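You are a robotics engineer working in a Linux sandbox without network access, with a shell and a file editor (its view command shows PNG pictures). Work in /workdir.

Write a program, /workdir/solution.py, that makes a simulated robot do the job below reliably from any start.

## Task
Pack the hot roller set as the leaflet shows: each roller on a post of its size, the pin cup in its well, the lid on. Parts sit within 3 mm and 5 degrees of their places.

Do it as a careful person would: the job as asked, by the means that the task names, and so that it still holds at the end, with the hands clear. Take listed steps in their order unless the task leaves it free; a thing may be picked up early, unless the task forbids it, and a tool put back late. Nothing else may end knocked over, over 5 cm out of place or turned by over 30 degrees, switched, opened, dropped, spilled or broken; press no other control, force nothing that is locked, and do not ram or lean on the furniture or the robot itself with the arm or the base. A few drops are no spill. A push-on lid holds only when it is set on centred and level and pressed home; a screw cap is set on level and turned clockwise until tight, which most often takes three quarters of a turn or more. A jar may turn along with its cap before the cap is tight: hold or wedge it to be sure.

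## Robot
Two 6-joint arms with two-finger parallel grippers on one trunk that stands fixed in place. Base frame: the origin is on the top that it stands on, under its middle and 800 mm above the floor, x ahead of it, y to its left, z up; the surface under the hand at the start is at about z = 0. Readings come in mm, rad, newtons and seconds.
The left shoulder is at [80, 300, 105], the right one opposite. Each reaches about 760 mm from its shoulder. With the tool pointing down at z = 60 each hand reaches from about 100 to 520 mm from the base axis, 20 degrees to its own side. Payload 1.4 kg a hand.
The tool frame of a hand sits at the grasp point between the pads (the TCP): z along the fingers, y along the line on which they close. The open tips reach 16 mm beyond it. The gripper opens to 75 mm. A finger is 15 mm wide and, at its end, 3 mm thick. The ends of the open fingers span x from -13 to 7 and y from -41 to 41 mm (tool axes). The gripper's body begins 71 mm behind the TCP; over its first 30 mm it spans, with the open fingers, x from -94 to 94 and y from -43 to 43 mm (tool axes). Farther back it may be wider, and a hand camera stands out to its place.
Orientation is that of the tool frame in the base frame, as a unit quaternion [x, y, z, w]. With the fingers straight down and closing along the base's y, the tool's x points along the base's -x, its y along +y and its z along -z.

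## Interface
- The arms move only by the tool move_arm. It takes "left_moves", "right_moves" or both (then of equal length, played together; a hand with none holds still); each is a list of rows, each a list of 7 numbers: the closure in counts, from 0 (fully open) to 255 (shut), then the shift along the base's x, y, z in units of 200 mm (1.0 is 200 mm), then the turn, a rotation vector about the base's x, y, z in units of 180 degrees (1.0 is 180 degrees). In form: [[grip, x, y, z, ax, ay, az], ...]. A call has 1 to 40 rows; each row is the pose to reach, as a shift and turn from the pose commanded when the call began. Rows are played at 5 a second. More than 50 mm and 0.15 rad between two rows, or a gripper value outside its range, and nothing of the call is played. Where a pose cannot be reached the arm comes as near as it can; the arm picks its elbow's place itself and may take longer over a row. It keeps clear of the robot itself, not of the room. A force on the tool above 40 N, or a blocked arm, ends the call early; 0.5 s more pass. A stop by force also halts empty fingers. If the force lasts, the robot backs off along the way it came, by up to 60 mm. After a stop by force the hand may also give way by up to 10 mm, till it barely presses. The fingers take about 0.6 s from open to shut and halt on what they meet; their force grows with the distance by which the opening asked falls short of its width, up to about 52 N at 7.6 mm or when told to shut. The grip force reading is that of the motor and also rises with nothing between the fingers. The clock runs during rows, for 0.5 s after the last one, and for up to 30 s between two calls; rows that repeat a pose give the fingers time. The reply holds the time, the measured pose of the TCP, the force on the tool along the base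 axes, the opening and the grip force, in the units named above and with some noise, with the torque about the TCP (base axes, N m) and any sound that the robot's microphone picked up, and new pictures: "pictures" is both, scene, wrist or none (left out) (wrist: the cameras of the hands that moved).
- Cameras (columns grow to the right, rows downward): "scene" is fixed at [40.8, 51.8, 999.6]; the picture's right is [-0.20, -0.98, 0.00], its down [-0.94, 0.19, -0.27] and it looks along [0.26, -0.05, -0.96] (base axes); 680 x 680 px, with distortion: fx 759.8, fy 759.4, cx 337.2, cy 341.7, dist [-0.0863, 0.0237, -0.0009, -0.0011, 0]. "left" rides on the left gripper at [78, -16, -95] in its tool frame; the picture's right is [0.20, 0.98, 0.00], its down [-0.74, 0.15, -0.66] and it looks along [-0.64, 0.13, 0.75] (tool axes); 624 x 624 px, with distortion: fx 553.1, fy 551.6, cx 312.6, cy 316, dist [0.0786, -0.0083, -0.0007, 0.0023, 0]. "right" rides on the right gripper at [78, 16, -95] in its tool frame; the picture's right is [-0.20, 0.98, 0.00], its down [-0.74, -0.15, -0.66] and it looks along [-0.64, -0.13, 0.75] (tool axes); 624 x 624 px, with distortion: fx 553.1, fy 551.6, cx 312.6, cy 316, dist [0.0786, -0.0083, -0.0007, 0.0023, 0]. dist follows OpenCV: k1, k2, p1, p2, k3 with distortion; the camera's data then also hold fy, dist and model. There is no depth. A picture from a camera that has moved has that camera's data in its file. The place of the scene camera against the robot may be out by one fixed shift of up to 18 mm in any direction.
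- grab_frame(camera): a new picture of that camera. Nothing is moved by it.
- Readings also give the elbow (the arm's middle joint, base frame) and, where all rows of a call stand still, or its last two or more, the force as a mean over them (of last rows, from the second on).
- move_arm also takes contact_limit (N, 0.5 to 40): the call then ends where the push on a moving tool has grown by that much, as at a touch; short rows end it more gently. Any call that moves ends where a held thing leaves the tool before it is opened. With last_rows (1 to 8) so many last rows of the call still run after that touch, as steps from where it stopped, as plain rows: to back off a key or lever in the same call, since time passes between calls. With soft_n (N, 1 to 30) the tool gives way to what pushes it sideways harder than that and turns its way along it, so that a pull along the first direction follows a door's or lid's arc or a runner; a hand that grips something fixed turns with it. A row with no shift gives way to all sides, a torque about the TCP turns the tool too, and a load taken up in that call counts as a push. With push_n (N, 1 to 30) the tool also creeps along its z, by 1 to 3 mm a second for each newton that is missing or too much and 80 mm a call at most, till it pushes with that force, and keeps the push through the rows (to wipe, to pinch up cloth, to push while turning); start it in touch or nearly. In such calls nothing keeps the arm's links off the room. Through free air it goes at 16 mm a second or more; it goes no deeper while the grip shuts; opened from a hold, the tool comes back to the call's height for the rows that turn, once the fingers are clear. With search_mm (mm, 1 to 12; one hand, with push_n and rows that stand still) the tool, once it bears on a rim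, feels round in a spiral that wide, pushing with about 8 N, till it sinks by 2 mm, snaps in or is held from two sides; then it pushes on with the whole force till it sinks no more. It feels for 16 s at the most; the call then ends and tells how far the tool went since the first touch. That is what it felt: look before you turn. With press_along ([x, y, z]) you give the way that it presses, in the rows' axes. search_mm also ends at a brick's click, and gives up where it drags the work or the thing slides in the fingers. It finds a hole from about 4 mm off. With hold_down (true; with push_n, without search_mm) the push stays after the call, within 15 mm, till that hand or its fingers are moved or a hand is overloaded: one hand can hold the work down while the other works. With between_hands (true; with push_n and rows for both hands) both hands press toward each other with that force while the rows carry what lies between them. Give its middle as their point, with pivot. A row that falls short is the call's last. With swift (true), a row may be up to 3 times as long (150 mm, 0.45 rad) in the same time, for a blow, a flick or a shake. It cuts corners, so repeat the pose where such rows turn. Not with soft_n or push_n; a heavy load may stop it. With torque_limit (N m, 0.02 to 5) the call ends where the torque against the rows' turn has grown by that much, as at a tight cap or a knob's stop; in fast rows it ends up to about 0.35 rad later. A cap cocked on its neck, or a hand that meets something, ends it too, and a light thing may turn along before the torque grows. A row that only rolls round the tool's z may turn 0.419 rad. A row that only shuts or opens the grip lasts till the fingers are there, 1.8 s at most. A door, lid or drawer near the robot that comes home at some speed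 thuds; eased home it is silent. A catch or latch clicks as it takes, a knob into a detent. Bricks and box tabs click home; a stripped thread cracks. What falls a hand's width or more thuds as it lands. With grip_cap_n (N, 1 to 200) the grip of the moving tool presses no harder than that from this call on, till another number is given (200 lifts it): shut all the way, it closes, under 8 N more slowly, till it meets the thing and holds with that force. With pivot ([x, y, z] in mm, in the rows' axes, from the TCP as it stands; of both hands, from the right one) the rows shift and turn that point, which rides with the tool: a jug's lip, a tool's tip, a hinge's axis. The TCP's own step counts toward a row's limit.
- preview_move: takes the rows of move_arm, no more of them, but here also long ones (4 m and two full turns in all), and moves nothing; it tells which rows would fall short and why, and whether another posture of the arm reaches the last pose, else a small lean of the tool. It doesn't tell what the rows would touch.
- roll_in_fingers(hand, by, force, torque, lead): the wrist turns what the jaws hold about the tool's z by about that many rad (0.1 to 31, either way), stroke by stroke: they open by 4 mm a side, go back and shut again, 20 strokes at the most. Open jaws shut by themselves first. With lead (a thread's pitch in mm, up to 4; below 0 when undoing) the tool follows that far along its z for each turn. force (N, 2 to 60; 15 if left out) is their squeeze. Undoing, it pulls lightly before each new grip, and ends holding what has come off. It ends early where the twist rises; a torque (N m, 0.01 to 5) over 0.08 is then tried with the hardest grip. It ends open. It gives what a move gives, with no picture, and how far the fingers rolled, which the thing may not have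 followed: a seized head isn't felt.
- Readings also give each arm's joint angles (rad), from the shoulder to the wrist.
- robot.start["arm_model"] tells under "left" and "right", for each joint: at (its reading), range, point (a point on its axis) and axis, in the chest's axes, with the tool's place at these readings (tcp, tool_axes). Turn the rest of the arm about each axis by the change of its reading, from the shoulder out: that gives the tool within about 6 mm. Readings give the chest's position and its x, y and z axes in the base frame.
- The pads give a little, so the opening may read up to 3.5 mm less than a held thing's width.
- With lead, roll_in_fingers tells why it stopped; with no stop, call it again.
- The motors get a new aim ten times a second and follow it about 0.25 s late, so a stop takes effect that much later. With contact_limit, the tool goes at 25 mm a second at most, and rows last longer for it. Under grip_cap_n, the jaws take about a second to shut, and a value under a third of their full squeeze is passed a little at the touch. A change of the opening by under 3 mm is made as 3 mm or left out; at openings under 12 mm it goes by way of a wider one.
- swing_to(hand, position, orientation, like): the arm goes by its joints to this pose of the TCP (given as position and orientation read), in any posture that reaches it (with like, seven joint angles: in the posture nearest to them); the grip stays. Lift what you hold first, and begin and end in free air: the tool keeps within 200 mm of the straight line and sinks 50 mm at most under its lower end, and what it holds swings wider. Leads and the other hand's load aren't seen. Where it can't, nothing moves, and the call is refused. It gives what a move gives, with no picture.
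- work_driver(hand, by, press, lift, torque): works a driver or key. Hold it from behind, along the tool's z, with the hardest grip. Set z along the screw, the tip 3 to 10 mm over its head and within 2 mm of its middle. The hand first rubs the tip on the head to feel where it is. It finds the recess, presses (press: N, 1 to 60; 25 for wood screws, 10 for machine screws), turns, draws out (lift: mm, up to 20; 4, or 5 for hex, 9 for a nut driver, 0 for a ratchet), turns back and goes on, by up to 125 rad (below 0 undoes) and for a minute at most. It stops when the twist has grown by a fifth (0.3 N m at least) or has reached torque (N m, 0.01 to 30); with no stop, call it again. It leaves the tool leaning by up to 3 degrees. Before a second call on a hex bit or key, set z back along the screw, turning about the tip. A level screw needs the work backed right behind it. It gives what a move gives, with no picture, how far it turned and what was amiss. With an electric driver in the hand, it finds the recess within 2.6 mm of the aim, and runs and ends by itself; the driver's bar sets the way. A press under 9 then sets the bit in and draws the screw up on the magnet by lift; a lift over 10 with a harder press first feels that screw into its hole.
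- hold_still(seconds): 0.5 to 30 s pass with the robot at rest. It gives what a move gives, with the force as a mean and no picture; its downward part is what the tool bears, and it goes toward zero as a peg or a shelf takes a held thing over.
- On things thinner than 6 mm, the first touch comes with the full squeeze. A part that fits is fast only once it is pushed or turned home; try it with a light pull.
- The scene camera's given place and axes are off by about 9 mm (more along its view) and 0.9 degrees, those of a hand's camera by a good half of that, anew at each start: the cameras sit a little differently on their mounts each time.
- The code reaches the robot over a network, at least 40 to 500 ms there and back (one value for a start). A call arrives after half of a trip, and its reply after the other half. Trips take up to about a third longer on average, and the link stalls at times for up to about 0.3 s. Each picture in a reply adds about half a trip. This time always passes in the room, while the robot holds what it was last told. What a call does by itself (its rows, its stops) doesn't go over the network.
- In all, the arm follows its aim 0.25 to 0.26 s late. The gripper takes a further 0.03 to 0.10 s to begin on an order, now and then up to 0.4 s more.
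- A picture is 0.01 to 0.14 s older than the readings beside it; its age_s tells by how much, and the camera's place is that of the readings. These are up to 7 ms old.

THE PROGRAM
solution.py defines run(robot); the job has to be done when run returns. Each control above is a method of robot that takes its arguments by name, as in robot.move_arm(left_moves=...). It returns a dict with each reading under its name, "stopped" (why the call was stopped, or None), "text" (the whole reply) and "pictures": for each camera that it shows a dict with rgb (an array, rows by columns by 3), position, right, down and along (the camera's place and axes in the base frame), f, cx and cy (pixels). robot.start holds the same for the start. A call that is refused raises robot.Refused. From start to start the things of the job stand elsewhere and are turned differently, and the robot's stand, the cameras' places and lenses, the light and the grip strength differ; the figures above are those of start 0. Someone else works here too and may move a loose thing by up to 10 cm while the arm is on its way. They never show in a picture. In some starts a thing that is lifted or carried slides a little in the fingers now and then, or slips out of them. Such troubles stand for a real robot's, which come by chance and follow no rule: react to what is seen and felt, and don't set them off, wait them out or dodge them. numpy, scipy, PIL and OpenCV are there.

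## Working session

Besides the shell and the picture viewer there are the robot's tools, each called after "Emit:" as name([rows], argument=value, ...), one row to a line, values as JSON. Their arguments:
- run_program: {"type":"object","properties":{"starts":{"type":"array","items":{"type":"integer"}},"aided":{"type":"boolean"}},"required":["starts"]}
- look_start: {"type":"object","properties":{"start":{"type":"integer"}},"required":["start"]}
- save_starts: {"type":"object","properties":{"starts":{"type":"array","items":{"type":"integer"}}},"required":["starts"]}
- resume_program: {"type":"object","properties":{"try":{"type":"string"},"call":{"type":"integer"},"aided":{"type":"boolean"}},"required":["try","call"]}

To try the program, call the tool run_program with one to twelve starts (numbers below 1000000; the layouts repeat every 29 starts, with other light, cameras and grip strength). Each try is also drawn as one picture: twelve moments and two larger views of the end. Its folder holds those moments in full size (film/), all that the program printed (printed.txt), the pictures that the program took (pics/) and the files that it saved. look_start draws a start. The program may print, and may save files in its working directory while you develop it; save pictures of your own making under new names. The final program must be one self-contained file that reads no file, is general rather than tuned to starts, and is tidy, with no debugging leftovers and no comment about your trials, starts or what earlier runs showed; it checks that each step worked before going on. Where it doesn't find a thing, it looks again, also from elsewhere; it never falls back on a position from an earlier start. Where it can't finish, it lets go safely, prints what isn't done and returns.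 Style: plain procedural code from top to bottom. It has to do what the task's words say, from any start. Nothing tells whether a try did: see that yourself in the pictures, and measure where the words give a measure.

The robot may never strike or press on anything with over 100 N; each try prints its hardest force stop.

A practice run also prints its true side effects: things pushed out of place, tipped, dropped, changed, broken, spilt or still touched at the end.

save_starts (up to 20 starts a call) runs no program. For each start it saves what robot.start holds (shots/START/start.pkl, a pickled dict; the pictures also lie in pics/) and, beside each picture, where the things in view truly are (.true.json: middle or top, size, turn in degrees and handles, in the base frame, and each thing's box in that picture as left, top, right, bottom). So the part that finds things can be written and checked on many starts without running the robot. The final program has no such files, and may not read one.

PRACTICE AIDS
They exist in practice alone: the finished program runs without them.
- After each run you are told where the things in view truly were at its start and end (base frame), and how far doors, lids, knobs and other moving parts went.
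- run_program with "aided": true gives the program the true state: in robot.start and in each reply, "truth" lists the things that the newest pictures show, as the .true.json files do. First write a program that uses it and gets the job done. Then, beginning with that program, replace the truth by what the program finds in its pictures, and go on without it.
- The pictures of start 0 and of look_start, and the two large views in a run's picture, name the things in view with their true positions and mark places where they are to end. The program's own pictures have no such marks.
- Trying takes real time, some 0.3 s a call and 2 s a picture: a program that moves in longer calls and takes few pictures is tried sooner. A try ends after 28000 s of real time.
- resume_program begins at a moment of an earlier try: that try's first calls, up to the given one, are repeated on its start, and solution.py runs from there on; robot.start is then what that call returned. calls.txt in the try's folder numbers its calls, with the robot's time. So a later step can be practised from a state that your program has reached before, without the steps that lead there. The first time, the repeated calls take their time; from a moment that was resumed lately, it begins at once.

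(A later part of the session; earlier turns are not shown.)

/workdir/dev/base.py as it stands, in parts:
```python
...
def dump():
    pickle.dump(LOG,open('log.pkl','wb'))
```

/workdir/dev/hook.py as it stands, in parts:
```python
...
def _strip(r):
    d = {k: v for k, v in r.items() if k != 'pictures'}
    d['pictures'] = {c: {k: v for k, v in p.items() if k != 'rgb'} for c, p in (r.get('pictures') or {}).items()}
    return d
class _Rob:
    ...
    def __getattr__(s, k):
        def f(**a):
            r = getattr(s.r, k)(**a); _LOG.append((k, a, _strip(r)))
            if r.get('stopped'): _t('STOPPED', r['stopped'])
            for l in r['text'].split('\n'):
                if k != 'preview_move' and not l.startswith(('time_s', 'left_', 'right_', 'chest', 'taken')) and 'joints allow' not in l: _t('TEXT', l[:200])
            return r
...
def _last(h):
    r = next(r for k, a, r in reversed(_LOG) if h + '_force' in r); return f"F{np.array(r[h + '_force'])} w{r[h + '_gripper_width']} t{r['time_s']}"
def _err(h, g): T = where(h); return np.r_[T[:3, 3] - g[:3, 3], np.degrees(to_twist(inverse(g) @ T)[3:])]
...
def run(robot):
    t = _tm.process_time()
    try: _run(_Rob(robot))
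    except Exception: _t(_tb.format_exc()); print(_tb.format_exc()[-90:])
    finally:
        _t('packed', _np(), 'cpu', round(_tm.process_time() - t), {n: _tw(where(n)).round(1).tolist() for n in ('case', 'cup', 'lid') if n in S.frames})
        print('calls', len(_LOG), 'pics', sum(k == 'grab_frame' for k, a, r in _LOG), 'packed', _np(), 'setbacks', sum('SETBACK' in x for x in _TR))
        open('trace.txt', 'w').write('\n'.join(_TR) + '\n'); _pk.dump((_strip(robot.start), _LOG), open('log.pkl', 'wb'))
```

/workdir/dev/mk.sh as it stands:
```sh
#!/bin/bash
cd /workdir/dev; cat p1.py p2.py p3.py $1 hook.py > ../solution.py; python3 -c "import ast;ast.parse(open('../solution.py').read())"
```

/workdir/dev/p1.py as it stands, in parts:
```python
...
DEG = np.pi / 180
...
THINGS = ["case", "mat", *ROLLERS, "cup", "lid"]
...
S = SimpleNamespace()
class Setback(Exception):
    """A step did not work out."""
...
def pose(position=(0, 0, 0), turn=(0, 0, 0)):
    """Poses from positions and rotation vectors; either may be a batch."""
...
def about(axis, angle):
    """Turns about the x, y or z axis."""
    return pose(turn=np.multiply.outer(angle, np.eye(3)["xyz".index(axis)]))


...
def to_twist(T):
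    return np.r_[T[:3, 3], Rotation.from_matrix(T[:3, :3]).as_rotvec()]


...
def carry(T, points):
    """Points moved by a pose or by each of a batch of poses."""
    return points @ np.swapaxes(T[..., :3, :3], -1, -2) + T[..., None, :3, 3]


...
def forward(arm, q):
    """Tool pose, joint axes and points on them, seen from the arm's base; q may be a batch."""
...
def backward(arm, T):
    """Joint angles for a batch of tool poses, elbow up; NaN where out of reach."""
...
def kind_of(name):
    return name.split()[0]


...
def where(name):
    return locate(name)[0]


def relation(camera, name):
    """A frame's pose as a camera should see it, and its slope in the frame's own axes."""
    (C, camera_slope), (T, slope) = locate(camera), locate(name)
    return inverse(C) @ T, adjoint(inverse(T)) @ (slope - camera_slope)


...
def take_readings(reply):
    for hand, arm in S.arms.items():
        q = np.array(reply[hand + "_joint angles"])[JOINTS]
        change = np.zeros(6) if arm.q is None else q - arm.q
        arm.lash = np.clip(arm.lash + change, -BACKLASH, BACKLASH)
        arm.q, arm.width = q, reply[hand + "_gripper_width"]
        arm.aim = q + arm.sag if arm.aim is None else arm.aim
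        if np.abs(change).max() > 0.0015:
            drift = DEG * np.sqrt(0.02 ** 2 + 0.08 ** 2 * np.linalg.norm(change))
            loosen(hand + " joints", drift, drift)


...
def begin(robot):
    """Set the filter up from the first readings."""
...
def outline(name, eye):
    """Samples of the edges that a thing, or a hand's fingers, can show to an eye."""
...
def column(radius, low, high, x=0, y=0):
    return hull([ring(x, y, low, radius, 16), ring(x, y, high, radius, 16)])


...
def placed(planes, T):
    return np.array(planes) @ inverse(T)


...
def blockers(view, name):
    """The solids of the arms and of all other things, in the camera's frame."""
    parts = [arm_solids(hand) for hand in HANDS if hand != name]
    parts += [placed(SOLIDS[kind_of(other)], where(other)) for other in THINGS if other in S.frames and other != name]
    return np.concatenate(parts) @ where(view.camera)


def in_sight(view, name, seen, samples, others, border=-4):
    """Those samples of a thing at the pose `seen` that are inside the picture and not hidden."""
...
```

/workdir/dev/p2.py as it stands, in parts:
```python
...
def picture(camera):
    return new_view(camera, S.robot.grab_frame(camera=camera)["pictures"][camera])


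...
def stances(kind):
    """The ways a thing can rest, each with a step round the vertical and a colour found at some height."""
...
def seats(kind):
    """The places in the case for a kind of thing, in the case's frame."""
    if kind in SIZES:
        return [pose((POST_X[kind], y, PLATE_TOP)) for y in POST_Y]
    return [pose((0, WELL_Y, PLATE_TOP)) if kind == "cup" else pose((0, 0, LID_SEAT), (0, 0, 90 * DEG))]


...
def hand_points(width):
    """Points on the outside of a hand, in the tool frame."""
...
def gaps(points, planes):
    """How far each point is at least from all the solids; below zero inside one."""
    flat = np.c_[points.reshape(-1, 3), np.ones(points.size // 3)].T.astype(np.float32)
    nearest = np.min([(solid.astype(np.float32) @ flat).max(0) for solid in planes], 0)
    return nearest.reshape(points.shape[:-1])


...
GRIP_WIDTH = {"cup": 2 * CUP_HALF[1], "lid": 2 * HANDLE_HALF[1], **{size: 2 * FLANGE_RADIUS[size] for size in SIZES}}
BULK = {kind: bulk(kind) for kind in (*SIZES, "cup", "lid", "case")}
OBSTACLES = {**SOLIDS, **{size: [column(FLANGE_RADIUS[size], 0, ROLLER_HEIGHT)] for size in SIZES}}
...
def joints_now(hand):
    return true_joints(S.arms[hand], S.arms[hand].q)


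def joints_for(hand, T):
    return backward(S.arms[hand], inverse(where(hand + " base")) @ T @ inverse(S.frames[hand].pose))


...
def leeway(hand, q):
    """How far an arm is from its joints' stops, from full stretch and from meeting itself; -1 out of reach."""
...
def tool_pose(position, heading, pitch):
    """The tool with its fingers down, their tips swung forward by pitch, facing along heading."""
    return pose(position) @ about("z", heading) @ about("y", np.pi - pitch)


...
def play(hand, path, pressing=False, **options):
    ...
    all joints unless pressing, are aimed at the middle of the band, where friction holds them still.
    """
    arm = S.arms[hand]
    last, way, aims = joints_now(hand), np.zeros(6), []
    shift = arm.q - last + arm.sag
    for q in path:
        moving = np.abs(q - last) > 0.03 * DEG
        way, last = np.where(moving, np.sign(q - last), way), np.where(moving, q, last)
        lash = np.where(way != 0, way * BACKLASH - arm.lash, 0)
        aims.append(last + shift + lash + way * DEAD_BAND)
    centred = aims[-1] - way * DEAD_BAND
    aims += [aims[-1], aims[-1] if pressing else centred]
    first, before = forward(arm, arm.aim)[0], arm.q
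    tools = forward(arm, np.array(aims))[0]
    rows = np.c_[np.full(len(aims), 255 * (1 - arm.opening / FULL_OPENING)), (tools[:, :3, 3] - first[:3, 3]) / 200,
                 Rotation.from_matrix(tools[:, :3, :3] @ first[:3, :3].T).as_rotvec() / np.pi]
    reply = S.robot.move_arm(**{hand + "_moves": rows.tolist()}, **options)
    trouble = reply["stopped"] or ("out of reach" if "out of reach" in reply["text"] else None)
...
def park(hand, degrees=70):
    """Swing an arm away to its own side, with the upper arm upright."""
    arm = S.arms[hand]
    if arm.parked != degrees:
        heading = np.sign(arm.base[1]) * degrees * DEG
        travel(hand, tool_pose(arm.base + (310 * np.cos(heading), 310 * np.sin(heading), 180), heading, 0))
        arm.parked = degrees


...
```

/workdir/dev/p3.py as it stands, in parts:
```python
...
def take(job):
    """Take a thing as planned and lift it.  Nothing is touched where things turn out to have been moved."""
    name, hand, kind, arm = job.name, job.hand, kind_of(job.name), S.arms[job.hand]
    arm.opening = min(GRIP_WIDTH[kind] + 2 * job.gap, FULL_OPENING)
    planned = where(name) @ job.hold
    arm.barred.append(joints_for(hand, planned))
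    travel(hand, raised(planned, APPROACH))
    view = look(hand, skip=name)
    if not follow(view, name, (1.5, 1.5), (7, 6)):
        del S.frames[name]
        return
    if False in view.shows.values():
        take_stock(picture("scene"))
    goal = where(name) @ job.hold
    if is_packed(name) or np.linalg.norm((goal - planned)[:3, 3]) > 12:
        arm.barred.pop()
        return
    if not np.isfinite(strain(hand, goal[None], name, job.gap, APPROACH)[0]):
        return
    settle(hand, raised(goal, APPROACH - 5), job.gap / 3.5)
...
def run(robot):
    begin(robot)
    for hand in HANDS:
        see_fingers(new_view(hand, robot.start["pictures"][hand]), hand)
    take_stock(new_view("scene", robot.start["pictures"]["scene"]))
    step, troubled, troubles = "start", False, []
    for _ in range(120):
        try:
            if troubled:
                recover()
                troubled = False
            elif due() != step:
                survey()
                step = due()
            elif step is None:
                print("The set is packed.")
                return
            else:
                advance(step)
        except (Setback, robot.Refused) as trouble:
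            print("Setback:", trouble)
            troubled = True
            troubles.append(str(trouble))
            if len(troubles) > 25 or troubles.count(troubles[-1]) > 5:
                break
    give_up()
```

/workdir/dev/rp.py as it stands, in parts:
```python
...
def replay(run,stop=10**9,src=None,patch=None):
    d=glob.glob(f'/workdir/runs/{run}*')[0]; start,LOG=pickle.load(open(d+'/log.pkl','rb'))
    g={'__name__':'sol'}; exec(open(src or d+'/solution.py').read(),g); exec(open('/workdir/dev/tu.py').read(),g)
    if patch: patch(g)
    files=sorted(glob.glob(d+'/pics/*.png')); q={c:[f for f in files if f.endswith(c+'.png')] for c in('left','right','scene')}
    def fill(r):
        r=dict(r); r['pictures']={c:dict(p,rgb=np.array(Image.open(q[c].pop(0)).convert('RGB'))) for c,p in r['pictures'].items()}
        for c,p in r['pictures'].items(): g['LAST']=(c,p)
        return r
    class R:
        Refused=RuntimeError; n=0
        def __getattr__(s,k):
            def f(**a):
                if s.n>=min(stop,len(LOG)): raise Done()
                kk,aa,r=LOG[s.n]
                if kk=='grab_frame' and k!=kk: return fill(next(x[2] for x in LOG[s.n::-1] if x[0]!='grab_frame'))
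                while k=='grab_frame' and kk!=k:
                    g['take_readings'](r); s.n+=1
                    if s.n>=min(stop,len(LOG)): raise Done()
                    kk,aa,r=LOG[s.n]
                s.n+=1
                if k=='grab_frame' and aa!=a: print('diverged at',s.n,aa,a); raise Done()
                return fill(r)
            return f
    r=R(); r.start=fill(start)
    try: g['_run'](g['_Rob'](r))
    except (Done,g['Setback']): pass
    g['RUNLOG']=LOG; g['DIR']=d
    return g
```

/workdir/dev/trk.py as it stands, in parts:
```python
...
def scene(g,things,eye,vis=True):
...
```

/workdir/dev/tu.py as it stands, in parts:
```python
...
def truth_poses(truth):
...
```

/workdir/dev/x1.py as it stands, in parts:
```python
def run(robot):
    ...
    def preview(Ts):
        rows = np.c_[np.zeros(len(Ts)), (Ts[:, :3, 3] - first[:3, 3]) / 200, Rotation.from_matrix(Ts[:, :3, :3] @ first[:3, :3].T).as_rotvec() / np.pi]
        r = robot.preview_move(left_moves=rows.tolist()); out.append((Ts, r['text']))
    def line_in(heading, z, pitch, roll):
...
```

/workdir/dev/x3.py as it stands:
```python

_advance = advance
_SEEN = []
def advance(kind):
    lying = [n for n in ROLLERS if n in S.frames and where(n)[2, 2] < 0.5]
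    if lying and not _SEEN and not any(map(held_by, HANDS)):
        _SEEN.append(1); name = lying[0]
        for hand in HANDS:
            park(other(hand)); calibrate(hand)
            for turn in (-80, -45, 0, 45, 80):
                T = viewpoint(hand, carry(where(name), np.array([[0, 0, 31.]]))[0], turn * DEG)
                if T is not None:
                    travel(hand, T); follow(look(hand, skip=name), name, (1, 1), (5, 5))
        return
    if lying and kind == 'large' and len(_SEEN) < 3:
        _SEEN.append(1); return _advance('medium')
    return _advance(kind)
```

```bash
cd /workdir/dev && head -5 ../runs/011_start10/trace.txt | cut -c1-200; cat > /tmp/q.py <<'E'
exec(open('p1.py').read()); exec(open('p2.py').read()); exec(open('p3.py').read()); exec(open('tu.py').read())
s=pickle.load(open(f'../shots/0/start.pkl','rb')); begin(SimpleNamespace(start=s))
arm=S.arms['left']
for r in (280,310,340,360):
  for z in (170,):
    for p in (0,10,20,30):
        h=70*DEG; q=joints_for('left',tool_pose(arm.base+(r*np.cos(h),r*np.sin(h),z),h,p*DEG)); pts=forward(arm,q)[2]
        print(r,z,p,np.degrees(q).round(),leeway('left',q).round(2),'elbow r',(pts[2,0]/np.cos(h)).round(),'wrist',(pts[3,0]/np.cos(h)).round(),pts[3,2].round())
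E
python3 /tmp/q.py
```

```text
[0] find scene camera {'case': [291.0, 63.0, 5.0, -0.0, 0.0, 1.0]}
[0] find scene camera {'large roller 1': [209.0, 252.0, 5.0, 0.0, 0.0, 0.0], 'large roller 2': [288.0, 393.0, 5.0, 0.0, -0.0, 0.0], 'large roller 3': [369.0, 323.0, 5.0, -0.0, -0.0, -0.0], 'medium rol
[0] stock scene camera missing ['lid'] True packed 0
[0] SETBACK in travel out of reach
[1] grip (82.9,) F[ 0.6 -0.4  1.2] w74.9 t9.3
280 170 0 [-70.  12.  81.  87.  90.  -0.] 0.02 elbow r 76.0 wrist 324.0 410.0
280 170 10 [-70.   3.  90.  77.  90.  -0.] 0.2 elbow r 34.0 wrist 282.0 414.0
280 170 20 [-70.  -6. 100.  66.  90.  -0.] 0.38 elbow r -9.0 wrist 239.0 411.0
280 170 30 [-70. -16. 110.  56.  90.  -0.] 0.57 elbow r -51.0 wrist 198.0 400.0
310 170 0 [-70.  20.  71.  89.  90.  -0.] -0.02 elbow r 108.0 wrist 354.0 410.0
310 170 10 [-70.  10.  83.  77.  90.  -0.] 0.18 elbow r 64.0 wrist 312.0 414.0
310 170 20 [-70.   0.  94.  66.  90.  -0.] 0.39 elbow r 20.0 wrist 269.0 411.0
310 170 30 [-70.  -9. 105.  54.  90.  -0.] 0.59 elbow r -22.0 wrist 228.0 400.0
340 170 0 [-70.  28.  60.  93.  90.  -0.] -0.08 elbow r 142.0 wrist 384.0 410.0
340 170 10 [-70.  17.  74.  79.  90.  -0.] 0.15 elbow r 96.0 wrist 342.0 414.0
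340 170 20 [-70.   7.  87.  66.  90.  -0.] 0.38 elbow r 51.0 wrist 299.0 411.0
340 170 30 [-70.  -3.  99.  53.  90.  -0.] 0.6 elbow r 8.0 wrist 258.0 400.0
360 170 0 [-70.  34.  50.  96.  90.  -0.] -0.14 elbow r 167.0 wrist 404.0 410.0
360 170 10 [-70.  22.  67.  81.  90.  -0.] 0.12 elbow r 118.0 wrist 362.0 414.0
360 170 20 [-70.  11.  82.  67.  90.  -0.] 0.37 elbow r 71.0 wrist 319.0 411.0
360 170 30 [-70.   2.  95.  53.  90.  -0.] 0.61 elbow r 28.0 wrist 278.0 400.0
```

```bash
cd /workdir/dev && python3 - <<'E'
s=open('p2.py').read()
s=s.replace("310 * np.sin(heading), 180), heading, 0))","310 * np.sin(heading), 180), heading, 15 * DEG))")
open('p2.py','w').write(s)
E
cat > mock.py <<'E'
"""kinematic mock: python3 mock.py [-v] [-d dropchance] [-m] starts..."""
import sys,pickle,json,glob,copy,io,contextlib,os
os.environ['OMP_NUM_THREADS']=os.environ['OPENBLAS_NUM_THREADS']='1'
import numpy as np
args=sys.argv[1:]; V='-v' in args; MOVE='-m' in args; DROP=float(args[args.index('-d')+1]) if '-d' in args else 0
if '-d' in args: del args[args.index('-d'):args.index('-d')+2]
def one(i):
    g={'__name__':'sol'}; src=''.join(open(f'/workdir/dev/p{k}.py').read() for k in (1,2,3)); exec(src,g); exec(open('/workdir/dev/tu.py').read(),g)
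    G=g['SimpleNamespace'](**g); S=G.S; rng=np.random.default_rng(i); pose,inv,DEG,kind_of=G.pose,G.inverse,G.DEG,G.kind_of
    s=pickle.load(open(f'/workdir/shots/{i%29}/start.pkl','rb')); tr=json.load(open(glob.glob(f"/workdir/shots/{i%29}/pics/*scene.true.json")[0]))['things']
    W=G.truth_poses(tr); W['lid']=W['case']@pose((0,-265,0),(0,0,0))
    for n in G.ROLLERS:
        if n not in W: W[n]=pose((111,34,0),(0,0,8*DEG+i//29*np.pi))@G.stances('medium')[1][0]
    held={h:None for h in G.HANDS}; st=dict(calls=0,hits=[],drops=0,moved=not MOVE)
    def tool(h,q=None):
        a=S.arms[h]; return pose(a.base)@G.forward(a,Q[h] if q is None else q)[0]
    def true(n):
        for h,x in held.items():
            if x and x[0]==n: return tool(h)@x[1]
        return W[n]
    def cam(c): c=c.split()[0]; return S.frames['scene camera'].pose if c=='scene' else tool(c)@S.frames[c+' camera'].pose
    def solids(*wo): return {n:G.placed(G.OBSTACLES[kind_of(n)],true(n)) for n in W if n not in wo and n!='mat'}
    def scatter(n,centre,r,lying):
        k=kind_of(n)
        for _ in range(200):
            p=np.r_[centre[:2]+rng.uniform(-r,r,2),0]; p[2]=5*((abs(p[0]-303)<149)&(abs(p[1]-W['mat'][1,3])<394))
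            T=pose(p,(0,0,rng.uniform(0,6.3) if k!='lid' else rng.normal(0,.2)))@G.stances(k)[int(lying and k in G.SIZES)][0]
            if 60<p[0]<430 and G.gaps(G.carry(T,G.BULK[k]),np.concatenate(list(solids(n).values())+[[G.column(70,0,99,*a.base[:2]) for a in S.arms.values()]])).min()>3: W[n]=T; return
            r+=1
    g['true_joints']=lambda arm,q:q; g['BACKLASH']=np.zeros(6); g['DEAD_BAND']=np.zeros(6)
    def view(c,p=None):
        p=s['pictures'][c]; return G.SimpleNamespace(camera=c+' camera',size=np.array(p['rgb'].shape[1::-1]),focal=(p['f'],p['f']),centre=(p['cx'],p['cy']),distortion=[0]*4)
    g['new_view']=view
    def fit(v,name):
        if name in G.HANDS: return G.SimpleNamespace(pose=G.relation(v.camera,name)[0],weight=np.zeros((6,6)),pull=np.zeros(6),count=99,support=1,weakest=1,colour=1)
        exp,slope=G.relation(v.camera,name); sp=slope@S.cov@slope.T; k=kind_of(name)
        if len(G.in_sight(v,name,exp,G.outline(name,inv(exp)[:3,3]),G.blockers(v,name)))<25: return None
        for n in W:
            if kind_of(n)==k:
                for sym in ([np.eye(4)] if k in('case',) else [np.eye(4),G.about('z',np.pi)]):
                    seen=inv(cam(v.camera))@true(n)@sym
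                    if k in G.SIZES: D=inv(seen)@exp; seen=seen@G.about('z',np.arctan2(D[1,0]-D[0,1],D[0,0]+D[1,1]))
                    e=G.to_twist(inv(exp)@seen)
                    if e@np.linalg.solve(sp+np.diag([1,1,1,4e-4,4e-4,4e-4]),e)<16:
                        return G.SimpleNamespace(pose=seen,weight=np.diag([4,4,4,1e4,1e4,1e4*(k not in G.SIZES)]),pull=np.zeros(6),count=99,support=.9,weakest=.9,colour=.9)
        return G.SimpleNamespace(pose=exp,weight=np.zeros((6,6)),pull=np.zeros(6),count=99,support=.2,weakest=.1,colour=0)
    g['fit']=fit
    g['guesses']=lambda v,k:[G.where(v.camera)@inv(cam(v.camera))@W[n] for n in W if kind_of(n)==k and W[n][2,3]<30 and not any(x and x[0]==n for x in held.values())]
    Q={h:np.array(s[h+'_joint angles'])[G.JOINTS] for h in G.HANDS}; WID={h:75. for h in G.HANDS}; CMD={}
    def reply(stop=None):
        r=dict(stopped=stop,text='',time_s=0,pictures={})
        for h in G.HANDS: r[h+'_joint angles']=np.insert(Q[h],2,0); r[h+'_gripper_width']=WID[h]; r[h+'_force']=[0,0,0]
        return r
    class R:
        start=s; Refused=RuntimeError
        def grab_frame(_,camera): return dict(pictures={camera:None})
        def move_arm(_,**a):
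            st['calls']+=1; h='left' if 'left_moves' in a else 'right'; rows=np.array(a[h+'_moves']); arm=S.arms[h]
            first=CMD.get(h,G.forward(arm,Q[h])[0]); assert 1<=len(rows)<=40,len(rows); assert np.isfinite(rows).all(); assert (rows[:,0]>=0).all() and (rows[:,0]<=255).all()
            Ts=pose(first[:3,3]+200*rows[:,1:4],np.pi*rows[:,4:])@pose((0,0,0),G.to_twist(first)[3:]); prev=first
            for T in Ts:
                d=G.to_twist(inv(prev)@T); prev=T
                if np.linalg.norm(d[:3])>50 or np.linalg.norm(d[3:])>.15: raise RuntimeError('row too long %s'%d)
            want=75*(1-rows[0,0]/255)
            if want<WID[h] and not held[h]:
                for n in W:
                    k=kind_of(n)
                    if k in G.GRIP_WIDTH and want<G.GRIP_WIDTH[k]:
                        B=G.carry(inv(tool(h))@W[n],G.BULK[k] if k!='lid' else np.array([[0,0,99.]]))
                        if (np.hypot(B[:,0],B[:,2])<22).any() and abs(B[:,1].mean())<8: held[h]=(n,inv(tool(h))@W[n])
            if held[h] and want>G.GRIP_WIDTH[kind_of(held[h][0])]:
                n=held[h][0]; T=true(n); held[h]=None; W[n]=T
                for seat in G.seats(kind_of(n)):
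                    m=(inv(W['case']@seat)@T)[:3,3]
                    if np.linalg.norm(m)<6: W[n]=T@pose(-m*(0,0,1))
            WID[h]=G.GRIP_WIDTH[kind_of(held[h][0])] if held[h] else want
            for T in Ts:
                q=G.backward(arm,T); q=q+2*np.pi*np.round((Q[h]-q)/2/np.pi)
                if not G.leeway(h,q)>-0.04: st['hits'].append(('limit',st['calls'],h,np.degrees(q).round().tolist()))
                Q[h]=np.where(np.isfinite(q),q,Q[h]); CMD[h]=T; n=held[h] and held[h][0]
                pts=G.carry(tool(h),G.hand_points(WID[h]))
                if n: pts2=G.carry(true(n),G.BULK[kind_of(n)])
                for o,pl in solids(n).items():
                    if G.gaps(pts,pl).min()<-2 and not (n=='lid'): st['hits'].append(('hand',st['calls'],o))
                    if n and o!='case' and n!='lid' and G.gaps(pts2,pl).min()<-1: st['hits'].append((n,st['calls'],o))
                if pts[:,2].min()<0: st['hits'].append(('table',st['calls']))
                if n and n!='lid' and true(n)[2,3]>60 and rng.random()<DROP:
                    p=true(n)[:3,3]; held[h]=None; scatter(n,p,60,True); st['drops']+=1; WID[h]=0; CMD.pop(h); return reply('left the tool')
                if not st['moved'] and not n and st['calls']>8:
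                    for o in W:
                        if kind_of(o) in G.GRIP_WIDTH and W[o][2,3]<20 and np.linalg.norm(W[o][:3,3]+(0,0,50)-tool(h)[:3,3])<70 and rng.random()<.1:
                            scatter(o,W[o][:3,3],70,False); st['moved']=True; break
            return reply()
    exec(open('/workdir/dev/hook.py').read().replace("open('trace.txt', 'w')",f"open('/tmp/trace{i}.txt', 'w')").replace("; _pk.dump((_strip(robot.start), _LOG), open('log.pkl', 'wb'))",""),g)
    out=io.StringIO()
    with contextlib.redirect_stdout(out): g['run'](R())
    ok=sum(any(np.linalg.norm((inv(W['case']@x)@true(n))[:3,3])<3 for x in G.seats(kind_of(n))) for n in G.THINGS[2:])
    print(i,'OK' if ok==11 else f'FAIL{ok}','drops',st['drops'],'hits',len(st['hits']),st['hits'][:3],'|',out.getvalue().replace('\n','; ').replace('Setback: ','')[-300:],flush=True)
from multiprocessing import Pool
with Pool(2) as p: p.map(one,[int(a) for a in args if a[0]!='-'],1)
E
time python3 mock.py 0 3
```

```text
3 FAIL0 drops 0 hits 0 [] | "<string>", line 11, in _strip; AttributeError: 'NoneType' object has no attribute 'items'; ; calls 2 pics 0 packed 0 setbacks 0; 
0 FAIL0 drops 0 hits 0 [] | "<string>", line 11, in _strip; AttributeError: 'NoneType' object has no attribute 'items'; ; calls 2 pics 0 packed 0 setbacks 0; 
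real	0m0.862s
user	0m1.343s
sys	0m0.151s
```

```bash
cd /workdir/dev && sed -i 's/return dict(pictures={camera:None})/return dict(text="",pictures={camera:{}})/' mock.py && time python3 mock.py 0 3; cut -c1-150 /tmp/trace0.txt | head -40
```

```text
3 FAIL10 drops 0 hits 0 [] | The set is packed.; calls 234 pics 71 packed 11 setbacks 0; 
0 FAIL4 drops 0 hits 127 [('hand', 171, 'case'), ('hand', 171, 'case'), ('hand', 171, 'case')] | the fingers do not close rightly on the small roller 3; the fingers do not close rightly on the small roller 3; Not done: small roller 3, cup, lid; calls 472 pics 198 packed 8 setbacks 2; 
[0] find scene camera {'case': [303.0, -100.0, 5.0, -0.0, -0.0, -0.0]}
[0] find scene camera {'large roller 1': [223.0, 90.0, 5.0, 0.0, -0.0, 0.0], 'large roller 2': [303.0, 230.0, 5.0, 0.0, -0.0, 0.0], 'large roller 3': 
[0] stock scene camera missing [] True packed 0
[1] TEXT 
[1] travel left [166.1 591.3 180. ] err [ 0.1 -0.  -0.   0.  -0.   0. ] F[0 0 0] w75.0 t0
[2] TEXT 
[2] travel right [ 166.1 -591.3  180. ] err [ 0.1  0.   0.  -0.  -0.  -0. ] F[0 0 0] w75.0 t0
[3] TEXT 
[3] stock scene camera missing [] True packed 0
[3] plan large roller 1 [223.  90.   5.] right cost 0.9 gap 9 pitch 10 None
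[3] plan large roller 2 [303. 230.   5.] left cost 1.7 gap 9 pitch 20 None
[3] plan large roller 3 [383. 160.   5.] left cost 1.7 gap 9 pitch 20 None
[4] TEXT 
[5] TEXT 
[5] travel left [261.8  -2.1 190. ] err [ 0. -0. -0.  0. -0.  0.] F[0 0 0] w75.0 t0
[6] TEXT 
[6] look left ok ce mt ld BAD 
[7] TEXT 
[7] travel left [170.9 -91.5 190. ] err [-0.  0.  0. -0.  0. -0.] F[0 0 0] w75.0 t0
[8] TEXT 
[8] look left ok ce mt ld BAD 
[9] TEXT 
[9] travel left [341.  -25.6 190. ] err [ 0.  -0.1 -0.   0.  -0.   0. ] F[0 0 0] w75.0 t0
[10] TEXT 
[10] look left ok ce mt ld BAD 
[10] plan large roller 1 [223.  90.   5.] right cost 0.9 gap 9 pitch 10 None
[10] plan large roller 2 [303. 230.   5.] left cost 1.3 gap 9 pitch 20 None
[10] plan large roller 3 [383. 160.   5.] left cost 1.3 gap 9 pitch 20 None
[11] TEXT 
[11] travel left [303. 230.  95.] err [ 0.  0. -0.  0. -0.  0.] F[0 0 0] w54.0 t0
[12] TEXT 
[12] look left ok mt l3 m3 s2 s3 BAD 
[12] follow large roller 2 True l2:99/.90/.90/.9 None [303. 230.   5.   0.   0.   0.]
[12]   settle err [ 0.  0.  5. -0. -0. -0.] sag [-0. -0.  0. -0.  0. -0.] F[0 0 0] w54.0 t0
[13] TEXT 
[13]   glide  [303. 230.  55.] err [ 0.  0. -0. -0. -0.  0.] F[0 0 0] w54.0 t0
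[13]   settle err [ 0.  0. -0.  0. -0. -0.] sag [-0. -0.  0. -0.  0. -0.] F[0 0 0] w54.0 t0
[14] TEXT 
[14] grip (0, 28) F[0 0 0] w36.0 t0
[15] TEXT 
real	1m2.739s
user	1m23.818s
sys	0m1.614s
```

```bash
cd /workdir/dev && sed -i "s/if k != 'preview_move' and not l.startswith/if l and k != 'preview_move' and not l.startswith/" hook.py; grep -v TEXT /tmp/trace0.txt | awk -F'[][]' '$2>=150 && $2<=176' | cut -c1-150;  grep -v TEXT /tmp/trace3.txt | grep "plan\|==" | cut -c1-150 | tail -32
```

```text
[150] travel left [223. 230.  95.] err [-0.1  0.   0.  -0.   0.  -0. ] F[0 0 0] w40.0 t0
[151] look left ok mt BAD 
[151] follow small roller 1 False s1:99/.20/.10/.0 None [222.9 230.1   5.   -0.   -0.   -0. ]
[151] == take small roller 1 None [None, None]
[152] travel left [166.1 591.3 180. ] err [-0.  0. -0. -0. -0.  0.] F[0 0 0] w40.0 t0
[153] find scene camera {'small roller 1': [223.0, 230.0, 5.0, 0.0, 0.0, -0.0]}
[153] stock scene camera missing [] True packed 6
[153] SEARCHED
[153] plan small roller 1 [223. 230.   5.] left cost 2.2 gap 9 pitch 15 None
[153] plan small roller 2 [383.  90.   5.] left cost 1.3 gap 9 pitch 15 None
[153] plan small roller 3 [303. 160.   5.] left cost 1.3 gap 9 pitch 15 None
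[155] travel left [223. 230.  95.] err [ 0.  -0.1 -0.  -0.  -0.   0. ] F[0 0 0] w40.0 t0
[156] look left ok s2 BAD ce:99/.20/.10/.0 mt:99/.20/.10/.0 cp:99/.20/.10/.0 ld:99/.20/.10/.0 s3:99/.20/.10/.0
[156] follow small roller 1 False s1:99/.20/.10/.0 None [222.9 229.9   5.    0.   -0.   -0. ]
[156] == take small roller 1 None [None, None]
[158] travel left [166.1 591.3 180. ] err [-0. -0.  0. -0.  0.  0.] F[0 0 0] w40.0 t0
[159] find scene camera {'small roller 1': [223.0, 230.0, 5.0, -0.0, -0.0, 0.0]}
[159] stock scene camera missing [] True packed 6
[159] SEARCHED
[159] plan small roller 1 [223. 230.   5.] left cost 2.4 gap 9 pitch 15 None
[159] plan small roller 2 [383.   90.    5.2] left cost 1.3 gap 9 pitch 15 None
[159] plan small roller 3 [303. 160.   5.] left cost 1.3 gap 9 pitch 15 None
[160] travel left [223. 230.  95.] err [-0.1 -0.   0.  -0.   0.   0. ] F[0 0 0] w40.0 t0
[161] look left ok mt BAD 
[161] follow small roller 1 False s1:99/.20/.10/.0 None [223. 230.   5.  -0.   0.  -0.]
[161] == take small roller 1 None [None, None]
[162] travel left [166.1 591.3 180. ] err [-0.  0.  0. -0. -0.  0.] F[0 0 0] w40.0 t0
[163] find scene camera {'small roller 1': [223.0, 230.0, 5.0, 0.0, 0.0, 0.0]}
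[163] stock scene camera missing [] True packed 6
[163] SEARCHED
[163] plan small roller 1 [223. 230.   5.] left cost 2.7 gap 9 pitch 15 None
[163] plan small roller 2 [383.   90.    5.1] left cost 1.3 gap 9 pitch 15 None
[163] plan small roller 3 [303. 160.   5.] left cost 1.3 gap 9 pitch 15 None
[165] travel left [223. 230.  95.] err [ 0.  -0.1 -0.  -0.  -0.   0. ] F[0 0 0] w40.0 t0
[166] look left ok  BAD mt:99/.20/.10/.0 cp:99/.20/.10/.0 m3:99/.20/.10/.0 s3:99/.20/.10/.0
[166] follow small roller 1 False s1:99/.20/.10/.0 None [223. 230.   5.   0.   0.   0.]
[166] == take small roller 1 None [None, None]
[168] travel left [166.1 591.3 180. ] err [-0. -0.  0. -0.  0.  0.] F[0 0 0] w40.0 t0
[169] find scene camera {'small roller 1': [223.0, 230.0, 5.0, 0.0, 0.0, 0.0]}
[169] stock scene camera missing [] True packed 6
[169] SEARCHED
[169] plan small roller 1 [223. 230.   5.] left cost 2.8 gap 9 pitch 15 None
[169] plan small roller 2 [383.   90.    5.1] left cost 1.3 gap 9 pitch 15 None
[169] plan small roller 3 [303. 160.   5.] left cost 1.3 gap 9 pitch 15 None
[170] travel left [223. 230.  95.] err [-0.1 -0.   0.  -0.  -0.   0. ] F[0 0 0] w40.0 t0
[171] look left ok mt BAD 
[171] follow small roller 1 False s1:99/.20/.10/.0 None [223. 230.   5.  -0.  -0.  -0.]
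[171] == take small roller 1 None [None, None]
[172] travel left [166.1 591.3 180. ] err [-0.  0.  0. -0. -0.  0.] F[0 0 0] w40.0 t0
[173] find scene camera {'small roller 1': [223.0, 230.0, 5.0, 0.0, 0.0, 0.0]}
[173] stock scene camera missing [] True packed 6
[173] SEARCHED
[173] plan small roller 1 [223. 230.   5.] left cost 3.0 gap 9 pitch 10 None
[173] plan small roller 2 [383.   90.    5.1] left cost 1.3 gap 9 pitch 15 None
[173] plan small roller 3 [303. 160.   5.] left cost 1.3 gap 9 pitch 15 None
[174] travel left [223. 230.  95.] err [ 0.  0. -0. -0. -0.  0.] F[0 0 0] w40.0 t0
[175] look left ok mt BAD 
[175] follow small roller 1 False s1:99/.20/.10/.0 None [223.3 229.6   5.    0.   -0.    0. ]
[175] == take small roller 1 None [None, None]
[176] travel left [166.1 591.3 180. ] err [-0.  0.  0. -0. -0.  0.] F[0 0 0] w40.0 t0
[96] == seat medium roller 2 True [None, None]
[96] plan medium roller 1 [304.4  40.9   5. ] right cost 0.9 gap 9 pitch 10 None
[101] == take medium roller 1 None [None, None]
[104] plan medium roller 1 [303.  40.   5.] right cost 1.1 gap 9 pitch 10 None
[107] == take medium roller 1 None [None, None]
[110] plan medium roller 1 [303.  40.   5.] right cost 1.5 gap 9 pitch 15 None
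[113] == take medium roller 1 None [None, None]
[116] plan medium roller 1 [303.  40.   5.] right cost 1.8 gap 9 pitch 20 None
[119] == take medium roller 1 None [None, None]
[122] plan medium roller 1 [303.  40.   5.] right cost 1.9 gap 9 pitch 15 None
[125] == take medium roller 1 None [None, None]
[128] plan medium roller 1 [303.  40.   5.] right cost 2.8 gap 9 pitch 25 None
[134] == take medium roller 1 None [None, 'medium roller 1']
[144] == seat medium roller 1 True [None, None]
[146] plan small roller 1 [223.1 179.9   5. ] right cost 1.8 gap 9 pitch 20 None
[146] plan small roller 2 [383.   39.9   4.7] right cost 1.7 gap 9 pitch 15 None
[146] plan small roller 3 [303.1 109.8   5.2] right cost 1.6 gap 9 pitch 15 None
[152] == take small roller 1 None [None, 'small roller 1']
[162] == seat small roller 1 True [None, None]
[162] plan small roller 2 [383.3  39.8   4.7] right cost 1.4 gap 9 pitch 15 None
[162] plan small roller 3 [303.1 109.9   5.2] right cost 1.3 gap 9 pitch 15 None
[167] == take small roller 2 None [None, 'small roller 2']
[176] == seat small roller 2 True [None, None]
[176] plan small roller 3 [303.  109.8   5.2] right cost 1.5 gap 9 pitch 15 None
[181] == take small roller 3 None [None, 'small roller 3']
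[190] == seat small roller 3 True [None, None]
[192] plan cup [181. -80.   5.] right cost 3.2 gap 9 pitch 5 None
[198] == take cup None [None, 'cup']
[208] == seat cup True [None, None]
[210] plan lid [ 303.1 -415.1    4.9] right cost 6.5 gap 9 pitch 30 None
[215] == take lid None [None, 'lid']
[231] == seat lid True [None, None]
```

```bash
cd /workdir/dev && python3 - <<'E'
s=open('mock.py').read()
s=s.replace("def cam(c): c=c.split()[0]; return S.frames['scene camera'].pose if c=='scene' else tool(c)@S.frames[c+' camera'].pose","""G.begin(G.SimpleNamespace(start=s)); M={k:f.pose.copy() for k,f in S.frames.items()}
    def cam(c): c=c.split()[0]; return M['scene camera'] if c=='scene' else tool(c)@M[c+' camera']""")
s=s.replace("lambda arm,q:q;","lambda arm,q:q+arm.offsets;")
open('mock.py','w').write(s)
E
time python3 mock.py 0 3 10 28
```

```text
0 OK drops 0 hits 0 [] | The set is packed.; calls 195 pics 60 packed 11 setbacks 0; 
3 OK drops 0 hits 0 [] | The set is packed.; calls 197 pics 60 packed 11 setbacks 0; 
10 OK drops 0 hits 0 [] | The set is packed.; calls 193 pics 61 packed 11 setbacks 0; 
28 OK drops 0 hits 0 [] | The set is packed.; calls 192 pics 61 packed 11 setbacks 0; 
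real	0m38.726s
user	1m13.034s
sys	0m1.304s
```

```bash
cd /workdir/dev && python3 - <<'E'
s=open('p3.py').read()
a='''        del S.frames[name]
        return
    if False in view'''
assert a in s
s=s.replace(a,'''        del S.frames[name]
        raise Setback(f"the {name} is not where it was")
    if False in view''')
open('p3.py','w').write(s)
E
./mk.sh x3.py
```

```text
(no output)
```

Emit:
run_program(starts=[3,40,10])

```text
start 3: the program ran to its end; ended at 302 s after 127 calls; force stops 0; side effects: none; picture: runs/012_start3/film.png
truly, at the start (base frame, mm): roller case middle [303.0, -150.0, 52.0], turned -90.0 degrees; large hair roller middle [223.0, 40.0, 36.0], turned -90.0 degrees; large hair roller middle [303.0, 180.0, 36.0], turned -90.0 degrees; large hair roller middle [383.0, 110.0, 36.0], turned -90.0 degrees; medium hair roller middle [111.0, 34.0, 14.0], turned -82.0 degrees; medium hair roller middle [303.0, 40.0, 36.0], turned -90.0 degrees; medium hair roller middle [383.0, 180.0, 36.0], turned -90.0 degrees; small hair roller middle [223.0, 180.0, 36.0], turned -90.0 degrees; small hair roller middle [383.0, 40.0, 36.0], turned -90.0 degrees; small hair roller middle [303.0, 110.0, 36.0], turned -90.0 degrees; pin cup middle [181.0, -80.0, 25.0], turned -180.0 degrees; clear roller lid middle [303.0, -415.0, 58.0], turned -180.0 degrees; grey work mat middle [303.0, -150.0, 3.0], turned -90.0 degrees; roller leaflet middle [567.0, -150.0, 133.0], turned -90.0 degrees
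truly, at the end (base frame, mm): roller case middle [303.0, -150.0, 52.0], turned -90.0 degrees; large hair roller middle [347.0, -120.0, 80.0], turned -140.0 degrees; large hair roller middle [347.0, -65.0, 80.0], turned -111.0 degrees; large hair roller middle [347.0, -175.0, 80.0], turned -120.0 degrees; medium hair roller middle [111.0, 34.0, 14.0], turned -82.0 degrees; medium hair roller middle [299.0, -175.0, 80.0], turned -120.0 degrees; medium hair roller middle [298.0, -65.0, 80.0], turned -120.0 degrees; small hair roller middle [223.0, 180.0, 36.0], turned -90.0 degrees; small hair roller middle [383.0, 40.0, 36.0], turned -90.0 degrees; small hair roller middle [303.0, 110.0, 36.0], turned -90.0 degrees; pin cup middle [181.0, -80.0, 25.0], turned -180.0 degrees; clear roller lid middle [303.0, -415.0, 58.0], turned -180.0 degrees
Setback: neither hand can get at what is due: medium
Setback: neither hand can get at what is due: medium
Setback: neither hand can get at what is due: medium
Setback: neither hand can get at what is due: medium
Setback: neither hand can get at what is due: medium
Setback: neither hand can get at what is due: medium
While clearing up: out of reach
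Not done: medium roller 1, small roller 1, small roller 2, small roller 3, cup, lid
calls 127 pics 36 packed 5 setbacks 7

start 40: the program ran to its end; ended at 584 s after 253 calls; force stops 0; side effects: none; picture: runs/012_start40/film.png
truly, at the start (base frame, mm): roller case middle [303.0, -150.0, 52.0], turned -90.0 degrees; large hair roller middle [223.0, 40.0, 36.0], turned -90.0 degrees; large hair roller middle [303.0, 180.0, 36.0], turned -90.0 degrees; large hair roller middle [383.0, 110.0, 36.0], turned -90.0 degrees; medium hair roller middle [114.0, -37.0, 31.0], turned -152.0 degrees; medium hair roller middle [303.0, 40.0, 36.0], turned -90.0 degrees; medium hair roller middle [383.0, 180.0, 36.0], turned -90.0 degrees; small hair roller middle [223.0, 180.0, 36.0], turned -90.0 degrees; small hair roller middle [383.0, 40.0, 36.0], turned -90.0 degrees; small hair roller middle [303.0, 110.0, 36.0], turned -90.0 degrees; pin cup middle [181.0, -80.0, 25.0], turned -180.0 degrees; clear roller lid middle [303.0, -415.0, 58.0], turned -180.0 degrees; grey work mat middle [303.0, -150.0, 3.0], turned -90.0 degrees; roller leaflet middle [567.0, -150.0, 133.0], turned -90.0 degrees; second bench drawer middle [108.0, -308.0, -127.0], slid to 0.0 (shut 0.0, open 340.0); first bench drawer middle [108.0, 197.0, -127.0], slid to 0.0 (shut 0.0, open 340.0)
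truly, at the end (base frame, mm): roller case middle [303.0, -150.0, 52.0], turned -90.0 degrees; large hair roller middle [347.0, -175.0, 80.0], turned -101.0 degrees; large hair roller middle [347.0, -120.0, 80.0], turned -132.0 degrees; large hair roller middle [347.0, -65.0, 80.0], turned -110.0 degrees; medium hair roller middle [299.0, -175.0, 80.0], turned 149.0 degrees; medium hair roller middle [299.0, -120.0, 80.0], turned -120.0 degrees; medium hair roller middle [299.0, -65.0, 80.0], turned -101.0 degrees; small hair roller middle [257.0, -175.0, 80.0], turned -140.0 degrees; small hair roller middle [257.0, -120.0, 80.0], turned -100.0 degrees; small hair roller middle [257.0, -65.0, 80.0], turned -60.0 degrees; pin cup middle [303.0, -234.0, 69.0], turned 90.0 degrees; clear roller lid middle [303.0, -415.0, 58.0], turned -180.0 degrees; green t-shirt middle [-48.0, 588.0, 48.0], its own corners (two of the hem, then the upper outer ends) [[-44.0, 472.0, 19.0], [-68.0, 603.0, 7.0], [77.0, 496.0, 8.0], [-110.0, 515.0, 7.0]], the middle of its top edge [-19.0, 717.0, 10.0], 13% lying open; polish lid middle [230.0, -790.0, 15.0], turned -90.0 degrees; polish tin middle [230.0, -790.0, 8.0], turned -90.0 degrees; blue shorts middle [271.0, 675.0, -71.0], its own corners (two of the hem, then the upper outer ends) [[262.0, 623.0, -103.0], [379.0, 628.0, -103.0], [393.0, 736.0, -101.0], [244.0, 763.0, -101.0]], the middle of its top edge [349.0, 691.0, -103.0], 18% lying open
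truly, parts that move: second bench drawer slides from 0 (shut) to 340 (open) mm: 0 at the start, 0 to 0 on the way, 0 at the end; first bench drawer slides from 0 (shut) to 340 (open) mm: 0 at the start, 0 to 0 on the way, 0 at the end; third bench drawer slides from 0 (shut) to 340 (open) mm: 0 at the start, 0 to 0 on the way, 0 at the end
Setback: the lid is not where it was
Setback: the lid is not where it was
Setback: the lid is not where it was
Setback: the lid is not where it was
Setback: the lid is not where it was
Setback: the lid is not where it was
Not done: lid
calls 253 pics 73 packed 10 setbacks 6

start 10: the program ran to its end; ended at 586 s after 299 calls; force stops 0; side effects: none; picture: runs/012_start10/film.png
truly, at the start (base frame, mm): roller case middle [303.0, 50.0, 52.0], turned -90.0 degrees; large hair roller middle [223.0, 240.0, 36.0], turned -90.0 degrees; large hair roller middle [303.0, 380.0, 36.0], turned -90.0 degrees; large hair roller middle [383.0, 310.0, 36.0], turned -90.0 degrees; medium hair roller middle [223.0, 310.0, 36.0], turned -90.0 degrees; medium hair roller middle [303.0, 240.0, 36.0], turned -90.0 degrees; medium hair roller middle [383.0, 380.0, 36.0], turned -90.0 degrees; small hair roller middle [223.0, 380.0, 36.0], turned -90.0 degrees; small hair roller middle [383.0, 240.0, 36.0], turned -90.0 degrees; small hair roller middle [303.0, 310.0, 36.0], turned -90.0 degrees; pin cup middle [52.0, 133.0, 20.0], turned -172.0 degrees; clear roller lid middle [303.0, -215.0, 58.0], turned -180.0 degrees; grey work mat middle [303.0, 50.0, 3.0], turned -90.0 degrees; roller leaflet middle [567.0, 50.0, 133.0], turned -90.0 degrees; first bench drawer middle [108.0, 397.0, -127.0], slid to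 0.0 (shut 0.0, open 340.0); second bench drawer middle [108.0, -108.0, -127.0], slid to 0.0 (shut 0.0, open 340.0)
truly, at the end (base frame, mm): roller case middle [303.0, 50.0, 52.0], turned -90.0 degrees; large hair roller middle [347.0, 135.0, 80.0], turned -49.0 degrees; large hair roller middle [347.0, 26.0, 80.0], turned -149.0 degrees; large hair roller middle [347.0, 80.0, 80.0], turned -129.0 degrees; medium hair roller middle [299.0, 135.0, 80.0], turned -49.0 degrees; medium hair roller middle [299.0, 25.0, 80.0], turned -99.0 degrees; medium hair roller middle [299.0, 80.0, 80.0], turned -120.0 degrees; small hair roller middle [257.0, 136.0, 80.0], turned -89.0 degrees; small hair roller middle [257.0, 25.0, 80.0], turned -168.0 degrees; small hair roller middle [257.0, 80.0, 80.0], turned -179.0 degrees; pin cup middle [313.0, -21.0, 81.0], turned 89.0 degrees; clear roller lid middle [303.0, -215.0, 58.0], turned -180.0 degrees; polish lid middle [230.0, -590.0, 15.0], turned -90.0 degrees; polish tin middle [230.0, -590.0, 8.0], turned -90.0 degrees; polish dauber middle [220.0, -680.0, 37.0], turned -90.0 degrees; shoe brush middle [325.0, -650.0, 20.0], turned -85.0 degrees
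truly, parts that move: first bench drawer slides from 0 (shut) to 340 (open) mm: 0 at the start, 0 to 0 on the way, 0 at the end; second bench drawer slides from 0 (shut) to 340 (open) mm: 0 at the start, 0 to 0 on the way, 0 at the end
Setback: the cup does not go in
Setback: the cup does not go in
Setback: the cup does not go in
Setback: neither hand can get at what is due: cup
Setback: neither hand can get at what is due: cup
Setback: neither hand can get at what is due: cup
Setback: neither hand can get at what is due: cup
Setback: neither hand can get at what is due: cup
Setback: neither hand can get at what is due: cup
Not done: cup, lid
calls 299 pics 108 packed 9 setbacks 9
```

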